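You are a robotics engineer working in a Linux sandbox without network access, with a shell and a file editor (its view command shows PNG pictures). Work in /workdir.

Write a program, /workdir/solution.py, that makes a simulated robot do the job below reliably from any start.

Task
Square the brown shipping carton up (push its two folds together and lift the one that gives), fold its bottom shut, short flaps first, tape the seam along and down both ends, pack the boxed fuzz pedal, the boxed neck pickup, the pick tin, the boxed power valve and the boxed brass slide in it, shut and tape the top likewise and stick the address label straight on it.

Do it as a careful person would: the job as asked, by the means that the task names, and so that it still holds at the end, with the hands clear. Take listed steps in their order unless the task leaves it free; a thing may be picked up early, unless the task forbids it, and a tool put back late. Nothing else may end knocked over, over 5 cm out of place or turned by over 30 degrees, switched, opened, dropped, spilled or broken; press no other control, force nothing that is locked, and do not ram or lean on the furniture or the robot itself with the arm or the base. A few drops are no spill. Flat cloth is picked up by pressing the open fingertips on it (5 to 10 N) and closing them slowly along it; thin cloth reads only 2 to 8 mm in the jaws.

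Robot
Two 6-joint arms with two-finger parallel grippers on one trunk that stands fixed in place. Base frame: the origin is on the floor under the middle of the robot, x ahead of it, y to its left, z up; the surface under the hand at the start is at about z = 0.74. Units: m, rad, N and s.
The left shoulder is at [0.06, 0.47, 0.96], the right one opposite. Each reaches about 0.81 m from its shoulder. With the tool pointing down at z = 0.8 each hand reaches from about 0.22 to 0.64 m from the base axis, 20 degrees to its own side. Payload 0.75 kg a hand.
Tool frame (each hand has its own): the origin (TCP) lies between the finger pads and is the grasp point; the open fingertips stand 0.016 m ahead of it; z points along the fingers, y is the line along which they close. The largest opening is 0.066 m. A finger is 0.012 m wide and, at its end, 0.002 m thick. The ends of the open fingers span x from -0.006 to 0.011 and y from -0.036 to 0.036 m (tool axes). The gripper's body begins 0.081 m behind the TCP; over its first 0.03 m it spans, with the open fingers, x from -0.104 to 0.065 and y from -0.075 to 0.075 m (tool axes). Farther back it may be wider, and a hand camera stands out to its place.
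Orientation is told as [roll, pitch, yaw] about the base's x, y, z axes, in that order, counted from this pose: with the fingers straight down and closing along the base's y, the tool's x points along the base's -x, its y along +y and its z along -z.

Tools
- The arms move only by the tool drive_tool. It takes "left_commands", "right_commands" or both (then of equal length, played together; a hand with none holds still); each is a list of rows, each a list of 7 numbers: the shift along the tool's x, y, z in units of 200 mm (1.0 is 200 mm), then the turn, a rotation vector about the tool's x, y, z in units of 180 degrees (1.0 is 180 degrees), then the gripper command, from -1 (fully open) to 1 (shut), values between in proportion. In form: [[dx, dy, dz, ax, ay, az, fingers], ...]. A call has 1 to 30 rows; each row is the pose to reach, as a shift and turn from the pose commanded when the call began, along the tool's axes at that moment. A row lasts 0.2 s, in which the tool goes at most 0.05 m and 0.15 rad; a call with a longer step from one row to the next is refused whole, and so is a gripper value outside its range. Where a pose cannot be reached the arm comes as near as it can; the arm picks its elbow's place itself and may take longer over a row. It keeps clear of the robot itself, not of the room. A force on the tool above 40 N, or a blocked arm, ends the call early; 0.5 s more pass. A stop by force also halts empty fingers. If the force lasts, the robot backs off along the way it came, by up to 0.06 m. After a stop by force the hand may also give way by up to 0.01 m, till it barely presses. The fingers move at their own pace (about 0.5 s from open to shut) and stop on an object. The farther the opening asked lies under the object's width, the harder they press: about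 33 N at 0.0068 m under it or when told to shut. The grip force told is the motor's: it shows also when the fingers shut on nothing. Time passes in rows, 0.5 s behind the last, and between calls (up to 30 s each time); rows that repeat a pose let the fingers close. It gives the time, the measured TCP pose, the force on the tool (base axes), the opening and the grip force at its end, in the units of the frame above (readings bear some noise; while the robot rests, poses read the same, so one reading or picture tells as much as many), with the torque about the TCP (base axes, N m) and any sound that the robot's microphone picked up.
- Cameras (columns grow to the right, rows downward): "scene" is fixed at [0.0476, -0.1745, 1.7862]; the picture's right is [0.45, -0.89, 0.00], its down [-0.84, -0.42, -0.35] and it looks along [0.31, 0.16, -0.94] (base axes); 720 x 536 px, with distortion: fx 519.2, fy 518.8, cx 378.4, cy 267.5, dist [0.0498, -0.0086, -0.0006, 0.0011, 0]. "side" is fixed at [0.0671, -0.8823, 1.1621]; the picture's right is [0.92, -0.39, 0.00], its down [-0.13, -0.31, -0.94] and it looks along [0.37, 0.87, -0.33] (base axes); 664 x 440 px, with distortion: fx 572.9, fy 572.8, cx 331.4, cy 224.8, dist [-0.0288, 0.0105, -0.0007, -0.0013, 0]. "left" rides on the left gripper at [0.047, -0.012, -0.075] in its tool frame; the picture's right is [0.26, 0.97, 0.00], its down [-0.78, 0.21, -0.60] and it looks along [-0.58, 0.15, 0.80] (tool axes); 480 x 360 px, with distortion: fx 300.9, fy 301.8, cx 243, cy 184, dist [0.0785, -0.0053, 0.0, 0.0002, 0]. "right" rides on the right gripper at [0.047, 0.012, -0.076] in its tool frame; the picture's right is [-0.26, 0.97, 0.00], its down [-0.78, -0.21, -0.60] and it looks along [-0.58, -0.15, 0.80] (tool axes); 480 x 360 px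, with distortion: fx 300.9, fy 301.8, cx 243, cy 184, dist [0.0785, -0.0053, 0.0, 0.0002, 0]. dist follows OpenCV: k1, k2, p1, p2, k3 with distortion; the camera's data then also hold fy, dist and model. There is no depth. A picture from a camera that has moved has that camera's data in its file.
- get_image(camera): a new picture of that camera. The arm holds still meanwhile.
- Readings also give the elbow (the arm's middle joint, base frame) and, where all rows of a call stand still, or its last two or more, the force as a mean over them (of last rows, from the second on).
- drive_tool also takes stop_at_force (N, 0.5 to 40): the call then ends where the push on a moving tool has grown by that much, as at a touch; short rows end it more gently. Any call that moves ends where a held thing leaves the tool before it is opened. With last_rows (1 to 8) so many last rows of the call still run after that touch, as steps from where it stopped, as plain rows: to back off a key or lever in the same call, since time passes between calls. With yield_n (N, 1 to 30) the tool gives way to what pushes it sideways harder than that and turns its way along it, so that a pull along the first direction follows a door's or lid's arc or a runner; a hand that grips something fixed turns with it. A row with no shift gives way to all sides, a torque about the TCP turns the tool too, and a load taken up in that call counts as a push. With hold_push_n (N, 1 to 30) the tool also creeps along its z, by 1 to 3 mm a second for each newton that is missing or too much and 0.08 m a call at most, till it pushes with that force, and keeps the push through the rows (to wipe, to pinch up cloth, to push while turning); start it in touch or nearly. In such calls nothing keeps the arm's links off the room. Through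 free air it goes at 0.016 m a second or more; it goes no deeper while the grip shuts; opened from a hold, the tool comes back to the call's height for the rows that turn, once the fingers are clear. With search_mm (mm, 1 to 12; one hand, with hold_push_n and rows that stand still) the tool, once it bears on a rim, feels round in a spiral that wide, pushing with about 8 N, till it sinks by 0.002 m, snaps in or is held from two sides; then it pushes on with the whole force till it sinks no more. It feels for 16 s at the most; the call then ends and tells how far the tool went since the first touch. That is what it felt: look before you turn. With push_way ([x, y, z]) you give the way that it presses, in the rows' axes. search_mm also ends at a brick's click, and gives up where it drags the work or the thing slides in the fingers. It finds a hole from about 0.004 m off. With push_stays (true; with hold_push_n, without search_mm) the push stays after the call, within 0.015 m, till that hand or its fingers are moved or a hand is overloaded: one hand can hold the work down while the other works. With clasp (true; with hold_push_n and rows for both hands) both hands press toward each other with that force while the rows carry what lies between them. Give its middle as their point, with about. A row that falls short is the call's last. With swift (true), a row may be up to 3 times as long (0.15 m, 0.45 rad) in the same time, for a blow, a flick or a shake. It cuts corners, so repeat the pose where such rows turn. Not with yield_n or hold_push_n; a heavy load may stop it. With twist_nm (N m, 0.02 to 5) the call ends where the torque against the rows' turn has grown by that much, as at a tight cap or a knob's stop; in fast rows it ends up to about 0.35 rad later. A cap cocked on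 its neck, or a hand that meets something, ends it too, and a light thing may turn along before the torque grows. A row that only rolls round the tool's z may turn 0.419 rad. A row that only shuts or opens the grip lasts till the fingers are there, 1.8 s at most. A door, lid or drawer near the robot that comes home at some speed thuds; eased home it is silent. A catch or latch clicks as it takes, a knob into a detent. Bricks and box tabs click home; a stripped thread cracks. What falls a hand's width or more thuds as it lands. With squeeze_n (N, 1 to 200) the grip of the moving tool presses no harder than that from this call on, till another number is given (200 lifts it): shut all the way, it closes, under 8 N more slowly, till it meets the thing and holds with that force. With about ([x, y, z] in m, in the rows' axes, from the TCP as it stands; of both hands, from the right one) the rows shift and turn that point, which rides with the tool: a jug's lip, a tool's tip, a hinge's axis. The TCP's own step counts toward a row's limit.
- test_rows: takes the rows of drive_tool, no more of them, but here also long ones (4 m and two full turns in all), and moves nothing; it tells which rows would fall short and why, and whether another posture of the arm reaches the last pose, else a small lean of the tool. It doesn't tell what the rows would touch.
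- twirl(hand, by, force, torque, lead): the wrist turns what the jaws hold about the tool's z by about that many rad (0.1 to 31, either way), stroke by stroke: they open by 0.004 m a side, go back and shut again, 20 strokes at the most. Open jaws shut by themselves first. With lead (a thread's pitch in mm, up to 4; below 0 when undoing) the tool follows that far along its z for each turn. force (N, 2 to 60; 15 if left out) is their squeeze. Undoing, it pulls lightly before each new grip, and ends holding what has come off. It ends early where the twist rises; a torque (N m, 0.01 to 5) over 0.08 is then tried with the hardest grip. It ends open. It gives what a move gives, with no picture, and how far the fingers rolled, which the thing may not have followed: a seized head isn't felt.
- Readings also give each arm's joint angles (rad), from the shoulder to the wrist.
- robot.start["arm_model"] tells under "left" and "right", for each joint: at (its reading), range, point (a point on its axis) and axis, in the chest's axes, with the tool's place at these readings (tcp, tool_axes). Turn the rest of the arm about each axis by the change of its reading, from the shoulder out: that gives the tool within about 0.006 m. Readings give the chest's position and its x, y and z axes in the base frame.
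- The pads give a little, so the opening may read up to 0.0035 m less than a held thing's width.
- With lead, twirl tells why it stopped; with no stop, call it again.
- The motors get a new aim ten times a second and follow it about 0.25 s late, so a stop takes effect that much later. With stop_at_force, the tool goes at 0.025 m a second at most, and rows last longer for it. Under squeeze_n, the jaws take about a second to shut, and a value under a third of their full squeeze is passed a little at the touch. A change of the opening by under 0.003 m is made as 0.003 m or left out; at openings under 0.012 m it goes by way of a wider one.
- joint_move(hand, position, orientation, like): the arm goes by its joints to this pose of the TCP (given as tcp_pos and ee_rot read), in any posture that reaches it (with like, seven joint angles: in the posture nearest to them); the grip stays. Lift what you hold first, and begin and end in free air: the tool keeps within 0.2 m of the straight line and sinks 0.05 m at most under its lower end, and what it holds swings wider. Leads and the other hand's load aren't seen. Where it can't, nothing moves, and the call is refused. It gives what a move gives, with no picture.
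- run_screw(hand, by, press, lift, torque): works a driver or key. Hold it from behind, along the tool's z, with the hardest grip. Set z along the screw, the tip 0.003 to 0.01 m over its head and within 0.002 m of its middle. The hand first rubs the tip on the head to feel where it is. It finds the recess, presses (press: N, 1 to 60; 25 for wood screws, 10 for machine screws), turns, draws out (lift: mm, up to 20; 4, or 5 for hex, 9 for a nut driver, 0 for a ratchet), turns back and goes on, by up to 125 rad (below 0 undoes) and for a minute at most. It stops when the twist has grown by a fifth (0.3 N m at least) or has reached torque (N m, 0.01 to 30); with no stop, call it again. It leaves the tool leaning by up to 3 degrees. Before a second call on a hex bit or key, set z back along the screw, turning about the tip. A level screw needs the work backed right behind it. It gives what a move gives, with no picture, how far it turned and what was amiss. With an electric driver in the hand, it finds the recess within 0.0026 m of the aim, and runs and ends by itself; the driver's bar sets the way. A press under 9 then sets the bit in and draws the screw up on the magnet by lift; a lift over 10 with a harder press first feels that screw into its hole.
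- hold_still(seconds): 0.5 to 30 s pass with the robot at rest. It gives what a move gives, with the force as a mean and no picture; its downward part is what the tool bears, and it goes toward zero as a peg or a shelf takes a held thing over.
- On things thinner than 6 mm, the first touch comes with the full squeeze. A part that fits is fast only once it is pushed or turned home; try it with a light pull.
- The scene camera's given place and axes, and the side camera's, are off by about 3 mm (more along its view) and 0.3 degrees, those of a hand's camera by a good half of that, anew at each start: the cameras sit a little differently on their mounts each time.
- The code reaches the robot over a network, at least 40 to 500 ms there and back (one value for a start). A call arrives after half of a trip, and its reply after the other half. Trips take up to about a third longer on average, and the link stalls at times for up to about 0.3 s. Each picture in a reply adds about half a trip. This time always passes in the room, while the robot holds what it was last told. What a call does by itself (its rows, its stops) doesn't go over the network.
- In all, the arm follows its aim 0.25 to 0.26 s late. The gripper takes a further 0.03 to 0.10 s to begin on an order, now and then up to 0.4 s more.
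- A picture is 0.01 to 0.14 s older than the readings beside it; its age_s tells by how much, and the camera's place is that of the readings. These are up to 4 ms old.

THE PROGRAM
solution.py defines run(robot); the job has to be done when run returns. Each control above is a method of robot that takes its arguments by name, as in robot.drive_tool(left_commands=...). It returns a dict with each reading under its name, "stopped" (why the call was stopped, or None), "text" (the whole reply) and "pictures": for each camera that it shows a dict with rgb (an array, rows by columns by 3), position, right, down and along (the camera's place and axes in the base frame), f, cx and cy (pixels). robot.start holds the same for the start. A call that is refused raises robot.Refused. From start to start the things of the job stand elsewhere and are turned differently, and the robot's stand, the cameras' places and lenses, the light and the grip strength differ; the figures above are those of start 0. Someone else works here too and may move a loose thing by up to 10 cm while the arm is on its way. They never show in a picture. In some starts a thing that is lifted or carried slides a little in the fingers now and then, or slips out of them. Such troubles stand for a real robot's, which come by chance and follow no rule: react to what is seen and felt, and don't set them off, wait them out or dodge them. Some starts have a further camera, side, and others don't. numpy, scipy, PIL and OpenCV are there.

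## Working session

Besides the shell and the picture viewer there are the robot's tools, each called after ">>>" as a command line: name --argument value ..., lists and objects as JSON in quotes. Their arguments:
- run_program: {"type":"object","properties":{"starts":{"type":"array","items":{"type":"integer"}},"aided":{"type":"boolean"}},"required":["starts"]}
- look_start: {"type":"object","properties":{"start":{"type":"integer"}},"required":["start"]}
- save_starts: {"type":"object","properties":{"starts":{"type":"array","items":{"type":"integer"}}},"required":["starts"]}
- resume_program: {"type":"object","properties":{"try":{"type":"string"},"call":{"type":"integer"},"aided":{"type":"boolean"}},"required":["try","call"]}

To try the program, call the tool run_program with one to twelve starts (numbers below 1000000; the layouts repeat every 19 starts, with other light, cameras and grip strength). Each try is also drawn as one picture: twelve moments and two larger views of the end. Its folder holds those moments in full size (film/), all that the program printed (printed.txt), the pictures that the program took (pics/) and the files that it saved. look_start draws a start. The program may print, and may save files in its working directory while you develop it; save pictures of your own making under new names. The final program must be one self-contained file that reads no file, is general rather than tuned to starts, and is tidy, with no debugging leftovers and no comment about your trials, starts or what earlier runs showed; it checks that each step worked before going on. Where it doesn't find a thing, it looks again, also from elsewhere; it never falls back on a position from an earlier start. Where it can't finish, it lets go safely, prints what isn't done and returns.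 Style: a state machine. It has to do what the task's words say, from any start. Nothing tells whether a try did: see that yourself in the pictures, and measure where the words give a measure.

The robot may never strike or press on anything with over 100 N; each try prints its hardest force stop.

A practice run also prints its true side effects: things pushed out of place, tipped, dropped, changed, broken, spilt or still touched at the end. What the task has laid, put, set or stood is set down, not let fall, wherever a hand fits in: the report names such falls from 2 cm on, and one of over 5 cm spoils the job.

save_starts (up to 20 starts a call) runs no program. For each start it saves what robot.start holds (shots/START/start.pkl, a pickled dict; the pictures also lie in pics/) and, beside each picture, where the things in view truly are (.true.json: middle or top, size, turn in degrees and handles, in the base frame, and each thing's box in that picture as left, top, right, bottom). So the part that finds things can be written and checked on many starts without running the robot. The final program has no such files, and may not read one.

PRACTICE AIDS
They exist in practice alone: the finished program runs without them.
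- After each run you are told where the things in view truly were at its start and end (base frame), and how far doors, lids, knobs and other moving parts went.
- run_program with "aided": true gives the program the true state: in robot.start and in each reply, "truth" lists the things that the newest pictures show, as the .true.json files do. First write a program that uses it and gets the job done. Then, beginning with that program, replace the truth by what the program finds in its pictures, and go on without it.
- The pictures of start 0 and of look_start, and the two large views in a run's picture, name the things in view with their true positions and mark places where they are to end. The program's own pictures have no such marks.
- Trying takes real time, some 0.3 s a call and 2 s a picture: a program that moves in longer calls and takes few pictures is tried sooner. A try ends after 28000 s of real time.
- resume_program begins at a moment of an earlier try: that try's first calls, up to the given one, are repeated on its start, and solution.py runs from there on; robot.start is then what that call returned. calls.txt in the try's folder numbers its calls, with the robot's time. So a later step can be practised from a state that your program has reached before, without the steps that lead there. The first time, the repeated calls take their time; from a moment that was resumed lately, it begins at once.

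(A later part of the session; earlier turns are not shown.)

```bash
cd /workdir; cat src/h_job.py; cat src/i_run.py
```

```text
# ---------------------------------------------------------------- the job

LOOK_ROUND = [(0.34, -0.69, 2.46, 0.05, 1.23, -0.14), (-0.04, -0.39, 2.25, 0.02, 1.01, -1.54),
              (0.36, 0.27, 1.58, 0.19, 1.40, -1.08), (0.69, 0.16, 1.85, -0.58, 0.58, -0.18),
              (0.64, 0.21, 1.73, 0.55, 0.67, 0.37), (0.79, 0.23, 1.62, -0.13, 0.88, 0.36),
              (1.15, -0.07, 2.02, -0.27, 1.49, 1.00), (1.09, -0.05, 1.94, -0.29, 1.02, 2.39),
              (0.93, -0.33, 2.17, -0.02, 1.04, 1.65)]
TAPING_YAW = 65 * DEG
# The force (N) between the folds at each angle (degrees) of the opening carton.
SQUARING = ((2, 8), (4, 17), (7, 21), (11, 21), (16, 17), (23, 12), (32, 8), (45, 6), (60, 5), (75, 4), (90, 4))
# Where each of the goods goes in the carton: across, along, and on which other one.
PACKING = {"pickup": (-0.026, 0.040, None), "slide": (-0.024, -0.050, None), "pedal": (0.031, 0.025, None),
           "valve": (-0.028, 0.040, "pickup"), "tin": (0.028, 0.025, "pedal")}


def down(**forces):
    return {side: -Z * force for side, force in forces.items()}


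class Job:
    """The state machine: each state does one step and returns the next state."""

    def __init__(self, robot):
        self.body = Body(robot)
        self.left, self.right = self.body.left, self.body.right
        self.sight = Sight(self.body)
        self.to_pack, self.taped, self.labelled = list(PACKING), set(), False
        self.tray = self.spots = self.carton = self.expected = self.gun = self.taken_from = None
        self.load = {}      # for a hand that holds something: the state that deals with it after a mishap

    def expect(self, stance, pose, **shape):
        self.expected = Carton(stance, flat_frame(*pose[:2, 3], LEVELS[stance], yaw_of(pose)), **shape)
        return self.inspect

    def placed(self, spot, across=0.02, along=0.02, turn=10):
        miss = inv(self.spots[spot]) @ self.carton.pose
        return abs(miss[0, 3]) < across and abs(miss[1, 3]) < along and abs(yaw_of(miss)) < turn * DEG

    def watch(self):
        """Brings both hands up to where their cameras look at the carton from either side."""
        target = np.minimum(self.expected.pose[:3, 3], (0.45, 9, 0.86))
        self.body.swing(*(arm.peering(leaning(arm.sign * Y, 25, arm.sign * X), target, 0.47 - (target[2] - TABLE) / 5)
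                          for arm in (self.left, self.right)), openings=dict(left=OPENING, right=OPENING))

    def survey(self):
        """Looks round to calibrate the arms, and lays out the work spots between the tray and the tape gun."""
        body = self.body
        body.swing(*(leaning(Y, 0, Y, (0.27, sign * 0.58, 1.06)) for sign in (1, -1)),
                   openings=dict(left=OPENING, right=OPENING))
        views = [body.look("scene")]
        for angles in LOOK_ROUND:
            body.swing(vec(*angles), vec(*angles))
            views += [body.look(side) for side in SIDES]
        self.agreed = calibrate(body, views)
        self.tray, self.gun = self.sight.tray(views), self.sight.gun(None)
        x, y = self.tray[:2, 3]
        middle = max(0.38, x - 0.06), np.clip(0, y - 0.375, y - 0.255), TABLE
        self.spots = {"flat": flat_frame(max(0.325, x - 0.09), y - 0.305, TABLE, 0),
                      "bottom": flat_frame(*middle, 0), "taping": flat_frame(*middle, TAPING_YAW),
                      "top": flat_frame(max(0.335, x - 0.11), min(0.06, y - 0.23), TABLE, 0)}
        return self.expect("tube", flat_frame(x, y - 0.325, TABLE, 0), rack=2)

    def inspect(self):
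        """Looks at the carton and goes on with the step that it is ready for."""
        self.watch()
        self.carton = self.expected = self.sight.carton(self.expected, self.carton)
        stance, _, rack, (near, far, left, right) = self.carton
        if stance == "tube":
            if rack > 68:
                return self.stand_up
            return self.square if rack > 10 or self.placed("flat", 0.015, 0.005, 3) else self.centre
        if stance == "side":
            return self.set_upright
        if stance in self.taped and min(near, far) > 78:
            if stance == "top":
                return None if self.labelled else self.label
            return self.lay_down if self.placed("bottom") else self.turn_back
        if min(near, far) > 30:
            return self.tape if self.placed("taping", 0.015, 0.015, 6) else self.turn_to_tape
        if not self.placed(stance) or abs(rack - 90) > 5.5:
            return self.true_up
        if stance == "top" and self.to_pack:
            return self.pack if max(near, far) < -22 else self.spread
        return self.fold

    def recover(self):
        """Backs the hands off what they touch, and sees to what they hold before anything else."""
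        for arm in (self.left, self.right):
            arm.resync()
        for side, arm in sorted(self.body.arms.items(), key=lambda item: item[0] in self.load):
            with contextlib.suppress(Trouble):
                if side not in self.load:
                    self.body.fingers(arm, arm.opening + 0.012)
                    self.body.line(**{side: arm.aim @ frame((0, 0, -0.05))}, speed=0.06)
            with contextlib.suppress(Trouble):
                rise = Z * np.clip(1.06 - arm.aim[2, 3], 0.02, 0.25)
                self.body.line(**{side: [shifted(arm.aim, rise / 2), shifted(arm.aim, rise + arm.sign * Y * 0.08)]},
                               speed=0.1)
        return next(iter(self.load.values()), self.inspect if self.spots else self.survey)

    def left_undone(self):
        steps = {"squaring the carton": self.carton and self.carton.stance != "tube",
                 "shutting and taping the bottom": "bottom" in self.taped,
                 "packing the " + ", ".join(self.to_pack): not self.to_pack,
                 "shutting and taping the top": "top" in self.taped, "labelling": self.labelled}
        return [step for step, done in steps.items() if not done]

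    # ------------------------------------------------------------ erecting

    def centre(self):
        """Slides the flat carton to the middle between the tray and the tape gun."""
        body, flat, goal = self.body, self.carton.pose, self.spots["flat"]

        def on_top(carton, lift=0.0):
            return [leaning(sign * Y, 24, Y, apply(carton, (0, sign * 0.115, 0.009 + lift))) for sign in (1, -1)]

        body.swing(*on_top(flat, 0.09), openings=dict(left=0, right=0))
        body.both(on_top(flat, 0.02), free=True)
        body.both(on_top(flat), speed=0.05, rows=4, pushes=down(left=4, right=4))
        body.both(*(on_top(blend(flat, goal, t)) for t in (0.25, 0.5, 0.75, 1)), speed=0.08,
                  pushes=down(left=4, right=4))
        body.both(on_top(goal, 0.02), on_top(goal, 0.09), free=True)
        return self.expect("tube", goal, rack=2)

    def square(self):
        """Pushes the folds together, lifts the right one, and leans the tube over so that it stays square."""
        body, start = self.body, self.carton.rack if self.carton.rack > 6 else 2
        flat = self.carton.pose @ frame((np.clip(self.gun[0, 3] - 0.042 - self.carton.pose[0, 3], -0.035, 0), 0, 0))
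        along, fork = flat[:3, 1], 0.026
        half, rise = LONG + 0.07 * np.cos(start * DEG), 0.14 * np.sin(start * DEG) - 0.005

        def hands(y_left, z_left, y_right, z_right, opening=0.0, lean=22):
            return flat @ at_fold(y_left, z_left, lean), flat @ at_fold(y_right, z_right, -15, opening)

        def apart(by, z):
            return hands(half + by, z, -half - by, z + rise)

        body.swing(*apart(0.01, 0.12), openings=dict(left=0, right=0))
        body.both(apart(0.01, 0.06), free=True)
        body.both(apart(0.01, 0.012), speed=0.1, free=True)
        body.both(apart(0.01, -0.003), speed=0.03)
        low = self.left.tip[2] - TABLE + 0.0025
        high = self.right.tip[2] - TABLE + 0.0078 if start == 2 else rise + 0.005
        body.both(hands(half + 0.01, low + 0.004, -half - 0.01, high + 0.012), speed=0.05, free=True)
        body.both(hands(half + 0.008, low + 0.003, -half - 0.007, high + 0.008, fork), speed=0.05, free=True,
                  openings=dict(right=fork))
        body.both(hands(half + 0.007, low, -half - 0.006, high, fork), speed=0.02, free=True)
        body.settle(0.0007)
        fork = self.right.opening
        body.both(hands(half - 0.002, low, -half + 0.006, high, fork), speed=0.02)
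        y_left = apply(inv(flat), self.left.tip)[1]
        y_right = apply(inv(flat) @ self.right.pose, (0, -fork / 2, TIP))[1]

        def open_to(angle, force):
            """Tells how far the left fold has been pushed in, and by how much the folds hold the hands apart."""
            cos, sin = np.cos(angle * DEG), np.sin(angle * DEG)
            inward, downward = unit(vec(0.2 + 0.14 * cos, 0.14 * sin)) * force
            closed = np.cos(start * DEG) - cos
            body.both(hands(y_left - 0.12 * closed, low + np.interp(angle, (7, 32), (0, 0.004)),
                            y_right + 0.02 * closed, high - rise + 0.14 * sin - 0.005,
                            fork, np.interp(angle, (55, 88), (22, 43))), speed=0.08, rows=3,
                      pushes=dict(left=-along * inward, right=along * inward - Z * downward))
            return closed, (self.left.miss - self.right.miss) @ along

        for angle, force in (step for step in SQUARING if step[0] >= start):
            for harder in (force, 23, 27, 30):
                closed, stuck = open_to(angle, harder)
                if angle > 35 or stuck < angle / 5000:
                    break
            else:
                open_to(start, 5)
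                body.both(apart(0.01, 0.012), speed=0.05)
                raise Trouble("the carton does not open")
        top = flat @ at_fold(y_right + 0.02 * closed, high - rise + 0.139, 4, fork)
        body.line(right=top, rows=5, pushes=dict(right=along - Z * 7))
        body.line(left=[shifted(self.left.aim, along * 0.02 + Z * 0.03), shifted(self.left.aim, along * 0.09 + Z * 0.2)],
                  free=True)

        def over(angle):
            hand = turned(top, flat[:3, 0] * (angle - 88) * DEG / 2, apply(top, Z * TIP))
            return shifted(hand, 0.14 * (along * (np.cos(88 * DEG) - np.cos(angle * DEG)) + Z * (np.sin(angle * DEG) - 1)))

        body.line(right=[over(94), over(100)], speed=0.06, pushes=dict(right=along * 2 - Z * 3))
        body.line(right=[over(angle) for angle in range(106, 137, 6)], speed=0.06, pushes=dict(right=along * 2 - Z * 3))
        body.line(right=[shifted(self.right.pose, Z * 0.03 - along * 0.02),
                         shifted(self.right.pose, Z * 0.09 - along * 0.1)], speed=0.05)
        return self.expect("tube", self.carton.pose @ frame((0, y_left - 0.12 * closed - LONG - 0.016, 0)), rack=79)

    def tip_over(self, core, outline, point, opening, roll, tilt, turn, goal):
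        """Clasps the carton by its ends, gives it a quarter turn about its seam and sets it down at a goal."""
        body, drift = self.body, np.zeros((2, 3))

        def hands(pose, out=0.0, lift=0.0):
            return [shifted(pose @ hand, Z * lift - off) for hand, off in zip(prongs(point, roll, tilt, out), drift)]

        def tipped(share):
            pose = blend(core, goal, share) @ frame(axes=rot(Y * turn * DEG * share))
            return shifted(pose, Z * (TABLE - apply(pose, outline)[:, 2].min()))

        def squeeze(pose, force):
            return dict(left=-pose[:3, 1] * force, right=pose[:3, 1] * force)

        body.swing(*(arm.posture(hand, -1) for arm, hand in zip((self.left, self.right), hands(core, 0.09, 0.2))),
                   openings=dict(left=opening, right=opening))
        body.both(hands(core, 0.045, 0.1), free=True)
        body.both(hands(core, 0.022), free=True)
        body.settle()
        body.both(hands(core), speed=0.03, pushes=squeeze(core, 2))
        body.both(hands(core), rows=3, pushes=squeeze(core, 7))
        drift[:, 0] = self.left.miss[0], self.right.miss[0]
        body.both(hands(core), rows=3, pushes=squeeze(core, 8))
        body.both(*(hands(tipped(share), lift=0.015) for share in np.linspace(0, 1, 7)), pushes=squeeze(goal, 8))
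        body.both(hands(tipped(1), lift=-0.002), speed=0.04, pushes=squeeze(goal, 6))
        body.both(hands(tipped(1), 0.02), speed=0.05, free=True)
        body.both(hands(tipped(1), 0.04, 0.03), hands(tipped(1), 0.09, 0.18), free=True)

    def stand_up(self):
        """Stands the squared tube on its top flaps."""
        core = self.carton.pose @ frame((0, -0.03 / np.tan(self.carton.rack * DEG), WIDE + BOARD))
        outline = [(x * (DEEP + FLAP), 0, z * (WIDE + BOARD)) for x in (1, -1) for z in (1, -1)]
        self.tip_over(core, outline, vec(0, 0, 0.036), OPENING, -45, 11.5, 90, self.spots["bottom"])
        return self.expect("bottom", self.spots["bottom"], rack=87)

    def lay_down(self):
        """Lays the carton on its side, the taped bottom toward the robot."""
        outline = [(x * (WIDE + BOARD), 0, z) for x in (1, -1) for z in (DEEP + BOARD, -DEEP - FLAP)]
        self.tip_over(self.carton.pose @ frame((0, 0, -DEEP)), outline, vec(0.039, 0, 0), OPENING, 45, 15, -90,
                      self.spots["bottom"])
        return self.expect("side", self.spots["bottom"])

    def set_upright(self):
        outline = [(x, 0, z * (WIDE + BOARD)) for x in (-DEEP - BOARD, DEEP + FLAP) for z in (1, -1)]
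        self.tip_over(self.carton.pose @ frame((0, 0, WIDE + BOARD)), outline, vec(0.033, 0, 0.047), 0.044, 60, 17, -90,
                      self.spots["top"])
        return self.expect("top", self.spots["top"])

    def turn(self, spot, diagonal=1, squeeze=0.001):
        """Brings the standing carton to a spot by two of its upright edges."""
        body, stand = self.body, self.carton.pose
        goal = shifted(self.spots[spot], Z * (stand[2, 3] - TABLE))
        wide = 0.025 + 0.05 * abs(np.cos(self.carton.rack * DEG))
        body.swing(*at_corners(stand, diagonal, wide, 0.07), openings=dict(left=0.04, right=0.04))
        body.both(at_corners(stand, diagonal, wide), free=True)
        body.settle()
        body.both(at_corners(stand, diagonal, -squeeze), speed=0.05)
        body.both(*(at_corners(blend(stand, goal, share), diagonal, -squeeze) for share in np.linspace(0, 1, 9)[1:]),
                  speed=0.12)
        body.both(at_corners(goal, diagonal, 0.02), at_corners(goal, diagonal, 0.02, 0.09), free=True)
        return self.expect(self.carton.stance, goal, flaps=self.carton.flaps)

    def true_up(self):
        """Squares the standing carton by its long diagonal and sets it straight."""
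        if self.carton.rack < 87 and abs(yaw_of(self.carton.pose)) < 30 * DEG:
            return self.turn(self.carton.stance, -1, 0.005)
        return self.turn(self.carton.stance)

    def turn_to_tape(self):
        return self.turn("taping")

    def turn_back(self):
        return self.turn("bottom")

    # ------------------------------------------------------------ closing
< truncated lines 266-304 >
...=True, squeeze_n=200)
        body.fingers(self.left, 0, rows=2)
        body.settle(0.002, sides=["left"])
        move([holding], speed=0.06, pushes=down(left=9))
        move(right=[shifted(on_long_flap(1, 90), Z * 0.04), shifted(on_long_flap(1, 90), Z * 0.07 - Y * 0.09)], free=True)
        self.push_long_flap(-1, near)
        move([shifted(holding, by) for by in ((0.01, 0, 0.03), (0.03, 0, 0.06), (0, 0.1, 0.1))],
             [on_long_flap(-1, 60, 0.003), on_long_flap(-1, 40, 0.02), shifted(on_long_flap(-1, 40, 0.02), Z * 0.05 - Y * 0.09)],
             speed=0.1, free=True)
        return self.expect(stance, stand, flaps=(46, 48, 88, 88))

    def gun_way(self):
        """The hand's poses from the grip, leaning as little as its wrist allows, up to where the gun is in the air."""
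        for roll in range(6, 26, 2):
            grip = turned(GUN_GRIP, X * roll * DEG, GUN_GRIP[:3, 3] * (1, 1, 0))
            q = self.right.posture(self.gun @ grip, -1)
            if q is not None and q[3] < 0 and self.right.slack(q) > 0.02:
                way = [self.gun @ gun_on_nose(share) @ grip for share in (0, 0.1, 0.25, 0.4, 0.6, 0.8, 1)]
                return way + [shifted(turned(way[-1], -Z * 10 * DEG, way[-1][:3, 3]), Z * 0.22)]
        raise Trouble("the tape gun is out of reach")

    def take_gun(self):
        """Grips the handle as deep as the bench allows and tips the gun up over its nose."""
        body, arm = self.body, self.right
        looking = turned(self.gun @ GUN_GRIP, X * 20 * DEG, Z * 0)
        body.swing(right=arm.posture(arm.peering(looking, self.gun[:3, 3], 0.3), -1))
        self.gun = self.sight.gun(self.gun)
        way = self.gun_way()
        body.line(right=way[0] @ frame((0, 0, -0.07)), openings=dict(right=0.04), free=True)
        body.settle(sides=["right"])
        body.line(right=way[0], speed=0.08, free=True)
        body.settle(sides=["right"])
        body.fingers(arm, 0, rows=5, squeeze_n=200)
        if abs(arm.opening - HANDLE) > 0.004:
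            raise Trouble("the tape gun's handle is not in the grip")
        self.load["right"] = self.return_gun
        arm.carry(2.5, apply(inv(GUN_GRIP), (-0.047, 0, 0)), apply(inv(GUN_GRIP), ROLLER))
        body.line(right=way[1:-1], speed=0.1, holding=True)
        arm.carry(4.5, apply(inv(GUN_GRIP), (0.02, 0, 0)), arm.point)
        body.line(right=way[-1], speed=0.12, holding=True)

    def return_gun(self):
        """Stands the gun on its nose where it lay, and lets it sink on its side."""
        body, arm, way = self.body, self.right, self.gun_way()
        if arm.opening < HANDLE / 2:
            arm.carry()
            del self.load["right"]
            raise Trouble("the tape gun has slipped out")
        body.line(right=[way[-1], shifted(way[-2], Z * 0.02)], speed=0.12)
        body.line(right=way[-2], speed=0.05)
        arm.carry(2.5, apply(inv(GUN_GRIP), (-0.047, 0, 0)), arm.point)
        body.line(right=way[-3::-1], speed=0.1)
        arm.carry()
        del self.load["right"]
        body.fingers(arm, 0.04, rows=4)
        body.line(right=[way[0] @ frame((0, 0, -0.05)), shifted(way[2], Z * 0.17)], speed=0.1, free=True)
        return self.inspect

    def tape(self):
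        """Holds the flaps shut and runs the gun up the far end, along the seam and down the near end."""
        body, stand = self.body, self.carton.pose
        along = stand[:3, 1]
        end, top = LONG + 0.0015 + ROLLER_RADIUS, 0.0015 + ROLLER_RADIUS
        astride = stand @ touching(leaning(Y, 42, X, (0, 0.075, 0)), Z)
        beside = stand @ touching(leaning(X, 38, Y, (0.057, 0.02, 0)), Z)
        body.swing(left=[shifted(astride, Z * 0.14 + along * 0.03), shifted(astride, Z * 0.07)],
                   openings=dict(left=OPENING))
        body.settle(sides=["left"])
        body.line(left=[shifted(astride, Z * 0.04), astride], speed=0.06, openings=dict(left=[OPENING, 0.04]),
                  pushes=down(left=8))
        self.take_gun()

        def roll(*places, push=Z * 0, twist=0.0, aside=0.0, speed=0.08, **options):
            body.line(right=[stand @ shifted(taping(roller + Y * twist, *place), X * aside) for place in places],
                      pushes=dict(right=stand[:3, :3] @ push), holding=True, speed=speed, **options)

        def hover(place):
            roll(place, speed=0.12, free=True)
            body.settle(0.002, sides=["right"])

        def line_up(place):
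            """Holds the roller over the seam, and sees from the other hand how far it hangs to the side."""
            hover(place)
            roller[2] -= self.sight.roller(stand, arm.pose @ inv(GUN_GRIP) @ frame(roller - ROLLER))

        def press(place, normal, push, aside=0.0):
            """Rolls to a place on a face, and learns where the roller is from how the hand is held off."""
            face = (stand @ taping(roller, *place) @ inv(GUN_GRIP))[:3, :3].T @ stand[:3, :3] @ normal
            give = np.sign(face[1]) * TWIST
            for _ in range(4):
                twist = give * (arm.opening - shut)
                roll(place, push=push, twist=twist, aside=aside, speed=0.05, rows=2)
                proud = arm.miss @ stand[:3, :3] @ normal
                roller[:2] -= face[:2] * np.clip(proud + face[1] * (give * (arm.opening - shut) - twist), -0.008, 0.008)
                if abs(proud) < 0.002:
                    break

        def lay(normal, way, *places):
            """Presses the tape on stretch by stretch, harder wherever it is not heard to come off the roll."""
            force, lead, silent = 6, 0.0, 0
            for place in places:
                body.sounds = []
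                for more, on, aside in ((0, 0, 0), (0.7, 0.007, 0), (1, -0.005, 0.008), (1, 0.003, -0.008), (2, 0.01, 0)):
                    press(np.add(place, (*way[1:] * (lead + on), 0, 0)), normal, way - normal * (force + more), aside)
                    if "rip" in body.sounds:
                        force, lead, silent = min(7, force + more), np.clip(lead + on * 0.7, -0.007, 0.007), 0
                        roller[2] += aside / 2
                        break
                else:
                    silent += 1
                if silent > 1:
                    raise Trouble("the tape does not take")

        arm, roller, shut = self.right, ROLLER.copy(), self.right.opening
        ready = stand @ taping(roller, -0.085, 0.05 + LEVELS["bottom"] - stand[2, 3], 86)
        body.line(right=shifted(ready, -stand[:3, 0] * 0.1), speed=0.12, holding=True)
        line_up((-0.085, top + 0.025, 86))
        roll((-0.085, top + 0.02, 86), aside=-0.045)
        press((-0.085, top, 86), Z, -Z * 3, -0.045)
        roll((-0.085, top + 0.015, 86), (-0.135, top + 0.015, 90), speed=0.12, aside=-0.045)
        hover((-0.135, -0.043, 92))
        probed = roller.copy()
        lay(-Y, Z, *((-end, z, 86 - 140 * z, 0) for z in (-0.043, -0.023, -0.004)))
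        roll((-end - 0.006, -0.004, 86), (-end - 0.006, top + 0.02, 80))
        roller[1] = (roller[1] + probed[1]) / 2
        line_up((-0.094, top + 0.02, 76))
        lay(Z, Y, *((y, top, 76, 0) for y in np.linspace(-0.094, -0.01, 5)))
        body.line(left=shifted(astride, Z * 0.03 + along * 0.02), speed=0.06)
        body.swing(left=[shifted(astride, Z * 0.07 + along * 0.06 + stand[:3, 0] * 0.1),
                         shifted(beside, Z * 0.04 + stand[:3, 0] * 0.03)])
        body.line(left=shifted(beside, Z * 0.015), free=True)
        body.settle(sides=["left"])
        body.line(left=beside, speed=0.05, pushes=down(left=10))
        lay(Z, Y, *((y, top, 76 - 120 * y, 0) for y in np.linspace(0.011, 0.092, 5)))
        roll((0.095, top + 0.012, 62), (end + 0.015, top + 0.012, 40))
        hover((end + 0.015, -0.006, 31, 8))
        lay(Y, -Z, *((end, z, 31 - 50 * z, 8) for z in (-0.006, -0.026, -0.045)))
        roll((0.135, -0.04, 35, 8), (0.15, 0.03, 45), (0.15, 0.1, 55), speed=0.1)
        body.line(left=[shifted(beside, Z * 0.04), shifted(beside, Z * 0.12 + stand[:3, 0] * 0.18)], free=True)
        roll((0.15, 0.1 + LEVELS["bottom"] - stand[2, 3], 55), speed=0.1)
        self.return_gun()
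        self.taped.add(self.carton.stance)
        return self.expect(self.carton.stance, stand, flaps=(90, 90, 90, 90))

    # ------------------------------------------------------------ packing

    def spread(self):
        """Bends the long top flaps outward, so that a hand fits in."""
        body, stand = self.body, self.carton.pose

        def flaps(angle, lift=0.0):
            return [stand @ inside_long_flap(sign, angle, lift) for sign in (1, -1)]

        body.swing(*(shifted(hand, Z * 0.06) for hand in flaps(0, 0.02)), openings=dict(left=0, right=0))
        body.both(flaps(0, 0.02), free=True)
        body.settle()
        body.both(*(flaps(-angle) for angle in np.linspace(0, 80, 7)), speed=0.08, pushes=down(left=3, right=3))
        body.both(flaps(-55), flaps(-30, 0.005), [shifted(hand, Z * 0.08) for hand in flaps(-20, 0.01)], speed=0.1,
                  free=True)
        return self.expect("top", stand, flaps=(-38, -38, 0, 0))

    def pack(self):
        """Takes the next of the goods from the tray and sets it down in the carton."""
        body, arm, stand = self.body, self.left, self.carton.pose
        name = self.to_pack[0]
        length, width, height = GOODS[name]
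        x, y, under = PACKING[name]
        floor = TABLE + 0.006 + (GOODS[under][2] if under else 0)
        place = stand @ frame((x, y, floor + height - LEVELS["top"]))
        grip = leaning(-np.sign(y) * Y, (abs(y) - 0.025) / 0.11 / DEG, np.sign(y) * X, (0, 0, -0.014))
        good = self.sight.good(name, self.tray)
        hands = [good @ flat_frame(0, 0, 0, yaw * DEG) @ grip for yaw in (90, -90)]
        postures = [arm.posture(hand) for hand in hands]
        hand = hands[int(np.argmax([-9 if q is None else min(arm.slack(q), 0.3) - 0.05 * abs(q[5]) for q in postures]))]
        if hand[0, 3] < 0.28 and abs(hand[0, 1]) > 0.7:
            hand = turned(hand, Y * 8 * DEG, apply(hand, Z * TIP))
        wide = min(OPENING, width + 0.018)
        body.swing(left=arm.peering(hand, good[:3, 3], 0.19))
        hand = self.sight.good(name, good, True) @ inv(good) @ hand
        body.line(left=shifted(hand, Z * 0.04), openings=dict(left=wide), free=True)
        body.settle(sides=["left"])
        body.line(left=hand, speed=0.08, free=True)
        body.settle(sides=["left"])
        body.fingers(arm, 0, rows=6, squeeze_n=12)
        if not -0.007 < arm.opening - width < 0.004:
            raise Trouble(f"the {name} is not in the grip")
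        self.load["left"], self.taken_from = self.return_good, hand
        body.line(left=shifted(hand, Z * 0.08), holding=True)
        tilt = np.sign(x) * (0 if under else 9) * DEG
        hand = shifted(place @ frame(axes=rot(-Y * tilt)) @ grip, Z * (0.003 + abs(tilt) * width / 2))
        above = place @ shifted(turned(grip, -X * 8 * DEG, Z * 0), (-x / 2, 0, LEVELS["top"] + FLAP + 0.015 - floor))
        body.swing(left=[shifted(above, Y * 0.2), above])
        body.line(left=shifted(hand, Z * 0.05), holding=True, free=True)
        body.line(left=hand, speed=0.06, holding=True)
        del self.load["left"]
        body.fingers(arm, min(OPENING, width + 0.009), rows=4)
        self.to_pack.pop(0)
        body.line(left=[shifted(hand, Z * 0.05), above], speed=0.1)
        return self.inspect

    def return_good(self):
        body, arm, hand = self.body, self.left, self.taken_from
        if arm.opening > 0.015:
            body.swing(left=shifted(hand, Z * 0.15))
            body.line(left=[shifted(hand, Z * 0.03), shifted(hand, Z * 0.002)], speed=0.08)
        del self.load["left"]
        body.fingers(arm, arm.opening + 0.012, rows=4)
        body.line(left=shifted(arm.aim, Z * 0.05), speed=0.1)
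        return self.inspect

    # ------------------------------------------------------------ labelling

    def label(self):
        """Takes the label from the feeder by its free corner and sticks it on the near flap."""
        body, stand = self.body, self.carton.pose
        x, y = self.tray[:2, 3]
        label = self.sight.label(flat_frame(x - 0.068, y - 0.722, FEEDER_TOP, 0))
        beside = label @ shifted(under_label(0, 0.036), -Y * 0.022)
        body.swing(right=[shifted(beside, Z * 0.13), shifted(beside, Z * 0.05 - Y * 0.04)])
        label = self.sight.label(label)
        beside = label @ shifted(under_label(0, 0.036), -Y * 0.022)
        body.line(right=[shifted(beside, Z * 0.03), beside], speed=0.06, free=True, openings=dict(right=0.036))
        body.settle(sides=["right"])
        body.line(right=label @ under_label(0, 0.036), speed=0.03)
        body.line(right=[label @ under_label(8, 0.028), label @ under_label(15, 0.02)], speed=0.03, rows=4,
                  openings=dict(right=[0.028, 0.02]))
        body.line(right=label @ under_label(20, 0), rows=5, openings=dict(right=[0]), squeeze_n=200)
        body.line(right=[label @ under_label(42, 0), shifted(label @ under_label(42, 0), Z * 0.1)], speed=0.06,
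                  holding=True)
        place = stand @ flat_frame(-0.036, 0, 0.001, -90 * DEG)
        hand = place @ at_label(-0.014, 0.003, 10)
        body.line(right=[shifted(blend(self.right.aim, hand, 0.5), Z * 0.1), shifted(hand, Z * 0.04)], holding=True,
                  free=True)
        body.settle(sides=["right"])
        seen = self.sight.held_label(shifted(place, Z * 0.037))
        hand = place @ inv(flat_frame(*seen[:2, 3], place[2, 3] + 0.04, yaw_of(seen))) @ self.right.aim

        def thumbs(along, lift=0.0):
            toward = vec(-0.6, 0.8, 0)
            return place @ touching(leaning(toward, 30, np.cross(toward, Z), (along, 0, lift)), Z)

        body.swing(left=[shifted(thumbs(0.015, 0.12), Y * 0.08)], openings=dict(left=0.04))
        body.line(right=shifted(hand, Z * 0.02), speed=0.05, free=True, holding=True)
        body.settle(sides=["right"])
        body.line(right=hand, speed=0.03, holding=True)
        body.line(left=thumbs(0.015, 0.025), free=True)
        body.settle(sides=["left"])
        body.line(left=thumbs(0.015), speed=0.04, pushes=down(left=7))
        body.line(right=shifted(hand, Z * 0.007), rows=4, openings=dict(right=[0.016]))
        body.line(right=shifted(self.right.aim, -place[:3, 1] * 0.035), speed=0.03)
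        body.line(right=shifted(self.right.aim, Z * 0.12 - place[:3, 1] * 0.05), free=True)
        for along in (-0.005, -0.025, -0.042, 0.028, 0.042):
            body.line(left=[shifted(self.left.aim, Z * 0.015), thumbs(along, 0.015)], speed=0.08)
            body.line(left=thumbs(along), speed=0.05, rows=3, pushes=down(left=7))
        body.line(left=[shifted(self.left.aim, Z * 0.03), shifted(self.left.aim, Z * 0.1 + Y * 0.08)], speed=0.08)
        self.labelled = True
        return self.inspect


def run(robot):
    job = Job(robot)
    state = job.survey
    while state:
        state = state()
```

```bash
cd /workdir; sed -n 262,308p src/h_job.py; cat src/e_things.py src/g_poses.py
```

```text
    def turn_back(self):
        return self.turn("bottom")

    # ------------------------------------------------------------ closing

    def move(self, left=(), right=(), **options):
        """Takes the hands through poses given in the carton's frame."""
        self.body.line(*([self.carton.pose @ hand for hand in path] or None for path in (left, right)), **options)

    def push_long_flap(self, sign, start):
        """The right hand folds the far (1) or near (-1) long flap flat, and stays on it."""
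        body, move, inward = self.body, self.move, -sign * self.carton.pose[:3, 0]
        behind = on_long_flap(sign, start, 0.012)
        move(right=[shifted(behind, Z * 0.045 - Y * 0.07), shifted(behind, Z * 0.045)], free=True)
        body.settle(0.002, sides=["right"])
        move(right=[behind], speed=0.08, free=True)
        for end, push in ((10, inward * 4), (35, inward * 5 - Z * 2), (60, inward * 3 - Z * 4), (92, -Z * 7)):
            if end > start:
                move(right=[on_long_flap(sign, angle) for angle in np.linspace(start, end, 4)], speed=0.06,
                     pushes=dict(right=push))
                start = end
            if self.right.miss[2] > 0.02:
                raise Trouble("the long flap jams")

    def fold(self):
        """Folds the short flaps in, keeps both down with the open left hand, and folds the long flaps over them."""
        body, move, (stance, stand, _, (near, far, *shorts)) = self.body, self.move, self.carton
        start = max(0, min(shorts) - 5)

        def short_flaps(angle, lift=0.0):
            return stand @ spanning(angle, lift), stand @ on_short_flap(angle * 1.08, lift)

        body.swing(*(shifted(hand, Z * 0.08) for hand in short_flaps(start, 0.03)), openings=dict(left=OPENING, right=0))
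        body.both([shifted(hand, Z * 0.03) for hand in short_flaps(start, 0.015)], free=True)
        body.settle()
        body.both(short_flaps(start, 0.012), speed=0.08, free=True)
        body.both(*(short_flaps(angle) for angle in np.linspace(start, 98, 9)), speed=0.08, pushes=down(left=3, right=3))
        move(right=[on_short_flap(80, 0.005), shifted(on_short_flap(70, 0.02), Z * 0.04 - Y * 0.05)], speed=0.08)
        self.push_long_flap(1, far)

        holding = touching(leaning(Y, 25, Y, (0.035, 0.045, 0)), Z)
        move([shifted(spanning(98), (0, 0.01, 0.03)), shifted(holding, (-0.03, 0.02, 0.06)), shifted(holding, Z * 0.04)],
             openings=dict(left=[OPENING, 0, 0]), speed=0.1, free=True, squeeze_n=200)
        body.fingers(self.left, 0, rows=2)
        body.settle(0.002, sides=["left"])
        move([holding], speed=0.06, pushes=down(left=9))
        move(right=[shifted(on_long_flap(1, 90), Z * 0.04), shifted(on_long_flap(1, 90), Z * 0.07 - Y * 0.09)], free=True)


# ---------------------------------------------------------------- the things of the job
# A carton's frame has x across it (away from the robot), y along its seam (to the left) and z up.
# It lies on the bench under the middle of a lying carton, and at the rim of a standing one.
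# Stances: lying as an open "tube" (flat at rack 0), "bottom" up, on its "side" with the bottom shut, "top" up.
# Rack is the angle between the walls; flaps tells how far the near, the far and the short ones are folded in (degrees).

Carton = collections.namedtuple("Carton", "stance pose rack flaps", defaults=(90, (0, 0, 0)))

LONG, WIDE, DEEP = 0.102, 0.072, 0.051      # half sizes, to the middle of the board
FLAP, BOARD = 0.07, 0.002
LEVELS = {"tube": TABLE, "bottom": TABLE + 2 * DEEP + FLAP, "side": TABLE, "top": TABLE + BOARD + 2 * DEEP}
GOODS = {"pickup": (0.092, 0.044, 0.030), "slide": (0.070, 0.030, 0.030), "pedal": (0.105, 0.054, 0.048),
         "valve": (0.088, 0.036, 0.036), "tin": (0.062, 0.046, 0.020)}
LABEL, FEEDER_TOP = (0.09, 0.06), 0.815
GUN_HEIGHT = 0.029                                          # of the middle of the lying tape gun
HANDLE = 0.022                                              # its handle's thickness
TWIST = 11.7                                                # the roller's give for each unit that the jaws are forced open
ROLLER, ROLLER_RADIUS = vec(0.1415, -0.049, 0), 0.012       # in its frame, x to its nose


# ---------------------------------------------------------------- hand poses, in the frames of the things

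def leaning(toward, lean, closing, point=(0, 0, 0)):
    """A hand with its fingertips at a point and its wrist leaning by some degrees toward a side."""
    return tool(np.array(point, float), -Z * np.cos(lean * DEG) - toward * np.sin(lean * DEG), closing, TIP)


def touching(hand, normal):
    """Moves a hand off a face so far that the rim of its fingertips just touches."""
    return shifted(hand, normal * (np.abs(normal @ hand[:3, :3]) @ (0.006, 0.002, 0)))


def flap_point(hinge, outward, angle, radius, lift=0.0):
    """A point on the outer face of a flap that is folded in by some degrees, and the normal there."""
    cos, sin = np.cos(angle * DEG), np.sin(angle * DEG)
    normal = outward * cos + Z * sin
    return hinge + radius * (Z * cos - outward * sin) + normal * (BOARD + lift), normal


def at_fold(y, z, lean, opening=0.0):
    """A hand whose right fingertip is at a fold of the flat carton."""
    hand = leaning(Y, lean, Y, (0, y, z))
    return shifted(hand, hand[:3, 1] * opening / 2)


def on_short_flap(angle, lift=0.0):
    """The right hand on the right short flap."""
    point, normal = flap_point(vec(0.02, -LONG, -0.004), -Y, angle, 0.056 - angle / 7500, lift)
    return touching(leaning(-Y, 35, X, point), normal)


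def spanning(angle, lift=0.0):
    """The open left hand with one finger on the left short flap; once that is flat, the other meets the right one."""
    point, _ = flap_point(vec(-0.02, LONG, -0.004), Y, angle, np.interp(angle, (60, 98), (0.058, 0.068)), lift)
    toward = vec(-15, np.interp(angle, (0, 90), (22, 2)), 0)
    hand = leaning(unit(toward), norm(toward), Y, point + Z * 0.001)
    return shifted(hand, -hand[:3, 1] * OPENING / 2)


def on_long_flap(sign, angle, lift=0.0):
    """The right hand on the far (1) or near (-1) long flap."""
    taper = max(0, 0.012 * np.sin((18 - angle) * DEG))
    point, normal = flap_point(vec(sign * WIDE, -0.04, 0), sign * X, angle, 0.058 - max(0, angle) / 15000, lift + taper)
    return touching(leaning(-Y, 38, X, point), normal)


def inside_long_flap(sign, angle, lift=0.0):
    """The left (1) or right (-1) hand on the inner face of the far or near long flap."""
    point, normal = flap_point(sign * WIDE * X, sign * X, angle, 0.058, -2 * BOARD - lift)
    return touching(leaning(sign * Y, 33, -sign * X, point), -normal)


def at_corners(carton, diagonal, wide=0.0, back=0.0):
    """Both hands, 0.04 m open, round two opposite upright edges of a standing carton."""
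    hands = []
    for sign in (1, -1):
        out = sign * unit(diagonal * carton[:3, 0] + carton[:3, 1])
        corner = apply(carton, (sign * diagonal * (WIDE + BOARD), sign * (LONG + BOARD), -0.022))
        hand = leaning(unit(out / 2 + sign * Y), 25, diagonal * sign * np.cross(Z, out), corner + out * (wide - 0.015))
        hands.append(hand @ frame((0, 0, -back)))
    return hands


def prongs(point, roll, tilt, out):
    """Both hands with their open fingertips on the carton's ends."""
    hands = []
    for sign in (1, -1):
        hand = touching(leaning(sign * Y, 90 - tilt, sign * X, point + sign * Y * (LONG + BOARD + out)), sign * Y)
        hands.append(turned(hand, Y * roll * DEG, point))
    return hands


GUN_GRIP = leaning(X, 4, -Y, (-0.047, -0.018, -0.023))


def gun_on_nose(share):
    """The tape gun on its way from lying flat (0) to standing on its roller (1), so that it cannot droop."""
    axes = rot(-Z * 18 * DEG * share ** 2) @ rot(Y * 45 * DEG * share ** 0.8) @ rot(X * 74 * DEG * share ** 1.2)
    rim = ROLLER - Z * GUN_HEIGHT
    return frame(rim - axes @ rim + Z * (ROLLER_RADIUS - 0.003) * norm(axes[2, :2]), axes)


def taping(roller, y, z, pitch, cant=0.0):
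    """The right hand with the gun's roller in the plane of the seam and its nose pitched down."""
    nose = -Z * np.sin(pitch * DEG) - Y * np.cos(pitch * DEG)
    axes = rot(Y * cant * DEG) @ np.column_stack([nose, np.cross(-X, nose), -X])
    return frame(vec(0, y, z) - axes @ roller, axes) @ GUN_GRIP


def at_label(y, z, pitch, opening=0.0):
    """The right hand from the side at the label's free end, its lower fingertip at y and z."""
    hand = tool(vec(-0.034, y, z), vec(-0.05, np.cos(pitch * DEG), -np.sin(pitch * DEG)), Z, TIP)
    return shifted(hand, hand[:3, 1] * opening / 2)


def under_label(angle, opening):
    """The same hand with the label's edge on its lower finger, the label tipped about its other edge."""
    edge = vec(1 - 2 * np.cos(angle * DEG), 2 * np.sin(angle * DEG)) * LABEL[1] / 2
    return at_label(*(edge + 0.016 * vec(np.cos(42 * DEG), -np.sin(42 * DEG))), 42, opening)
```

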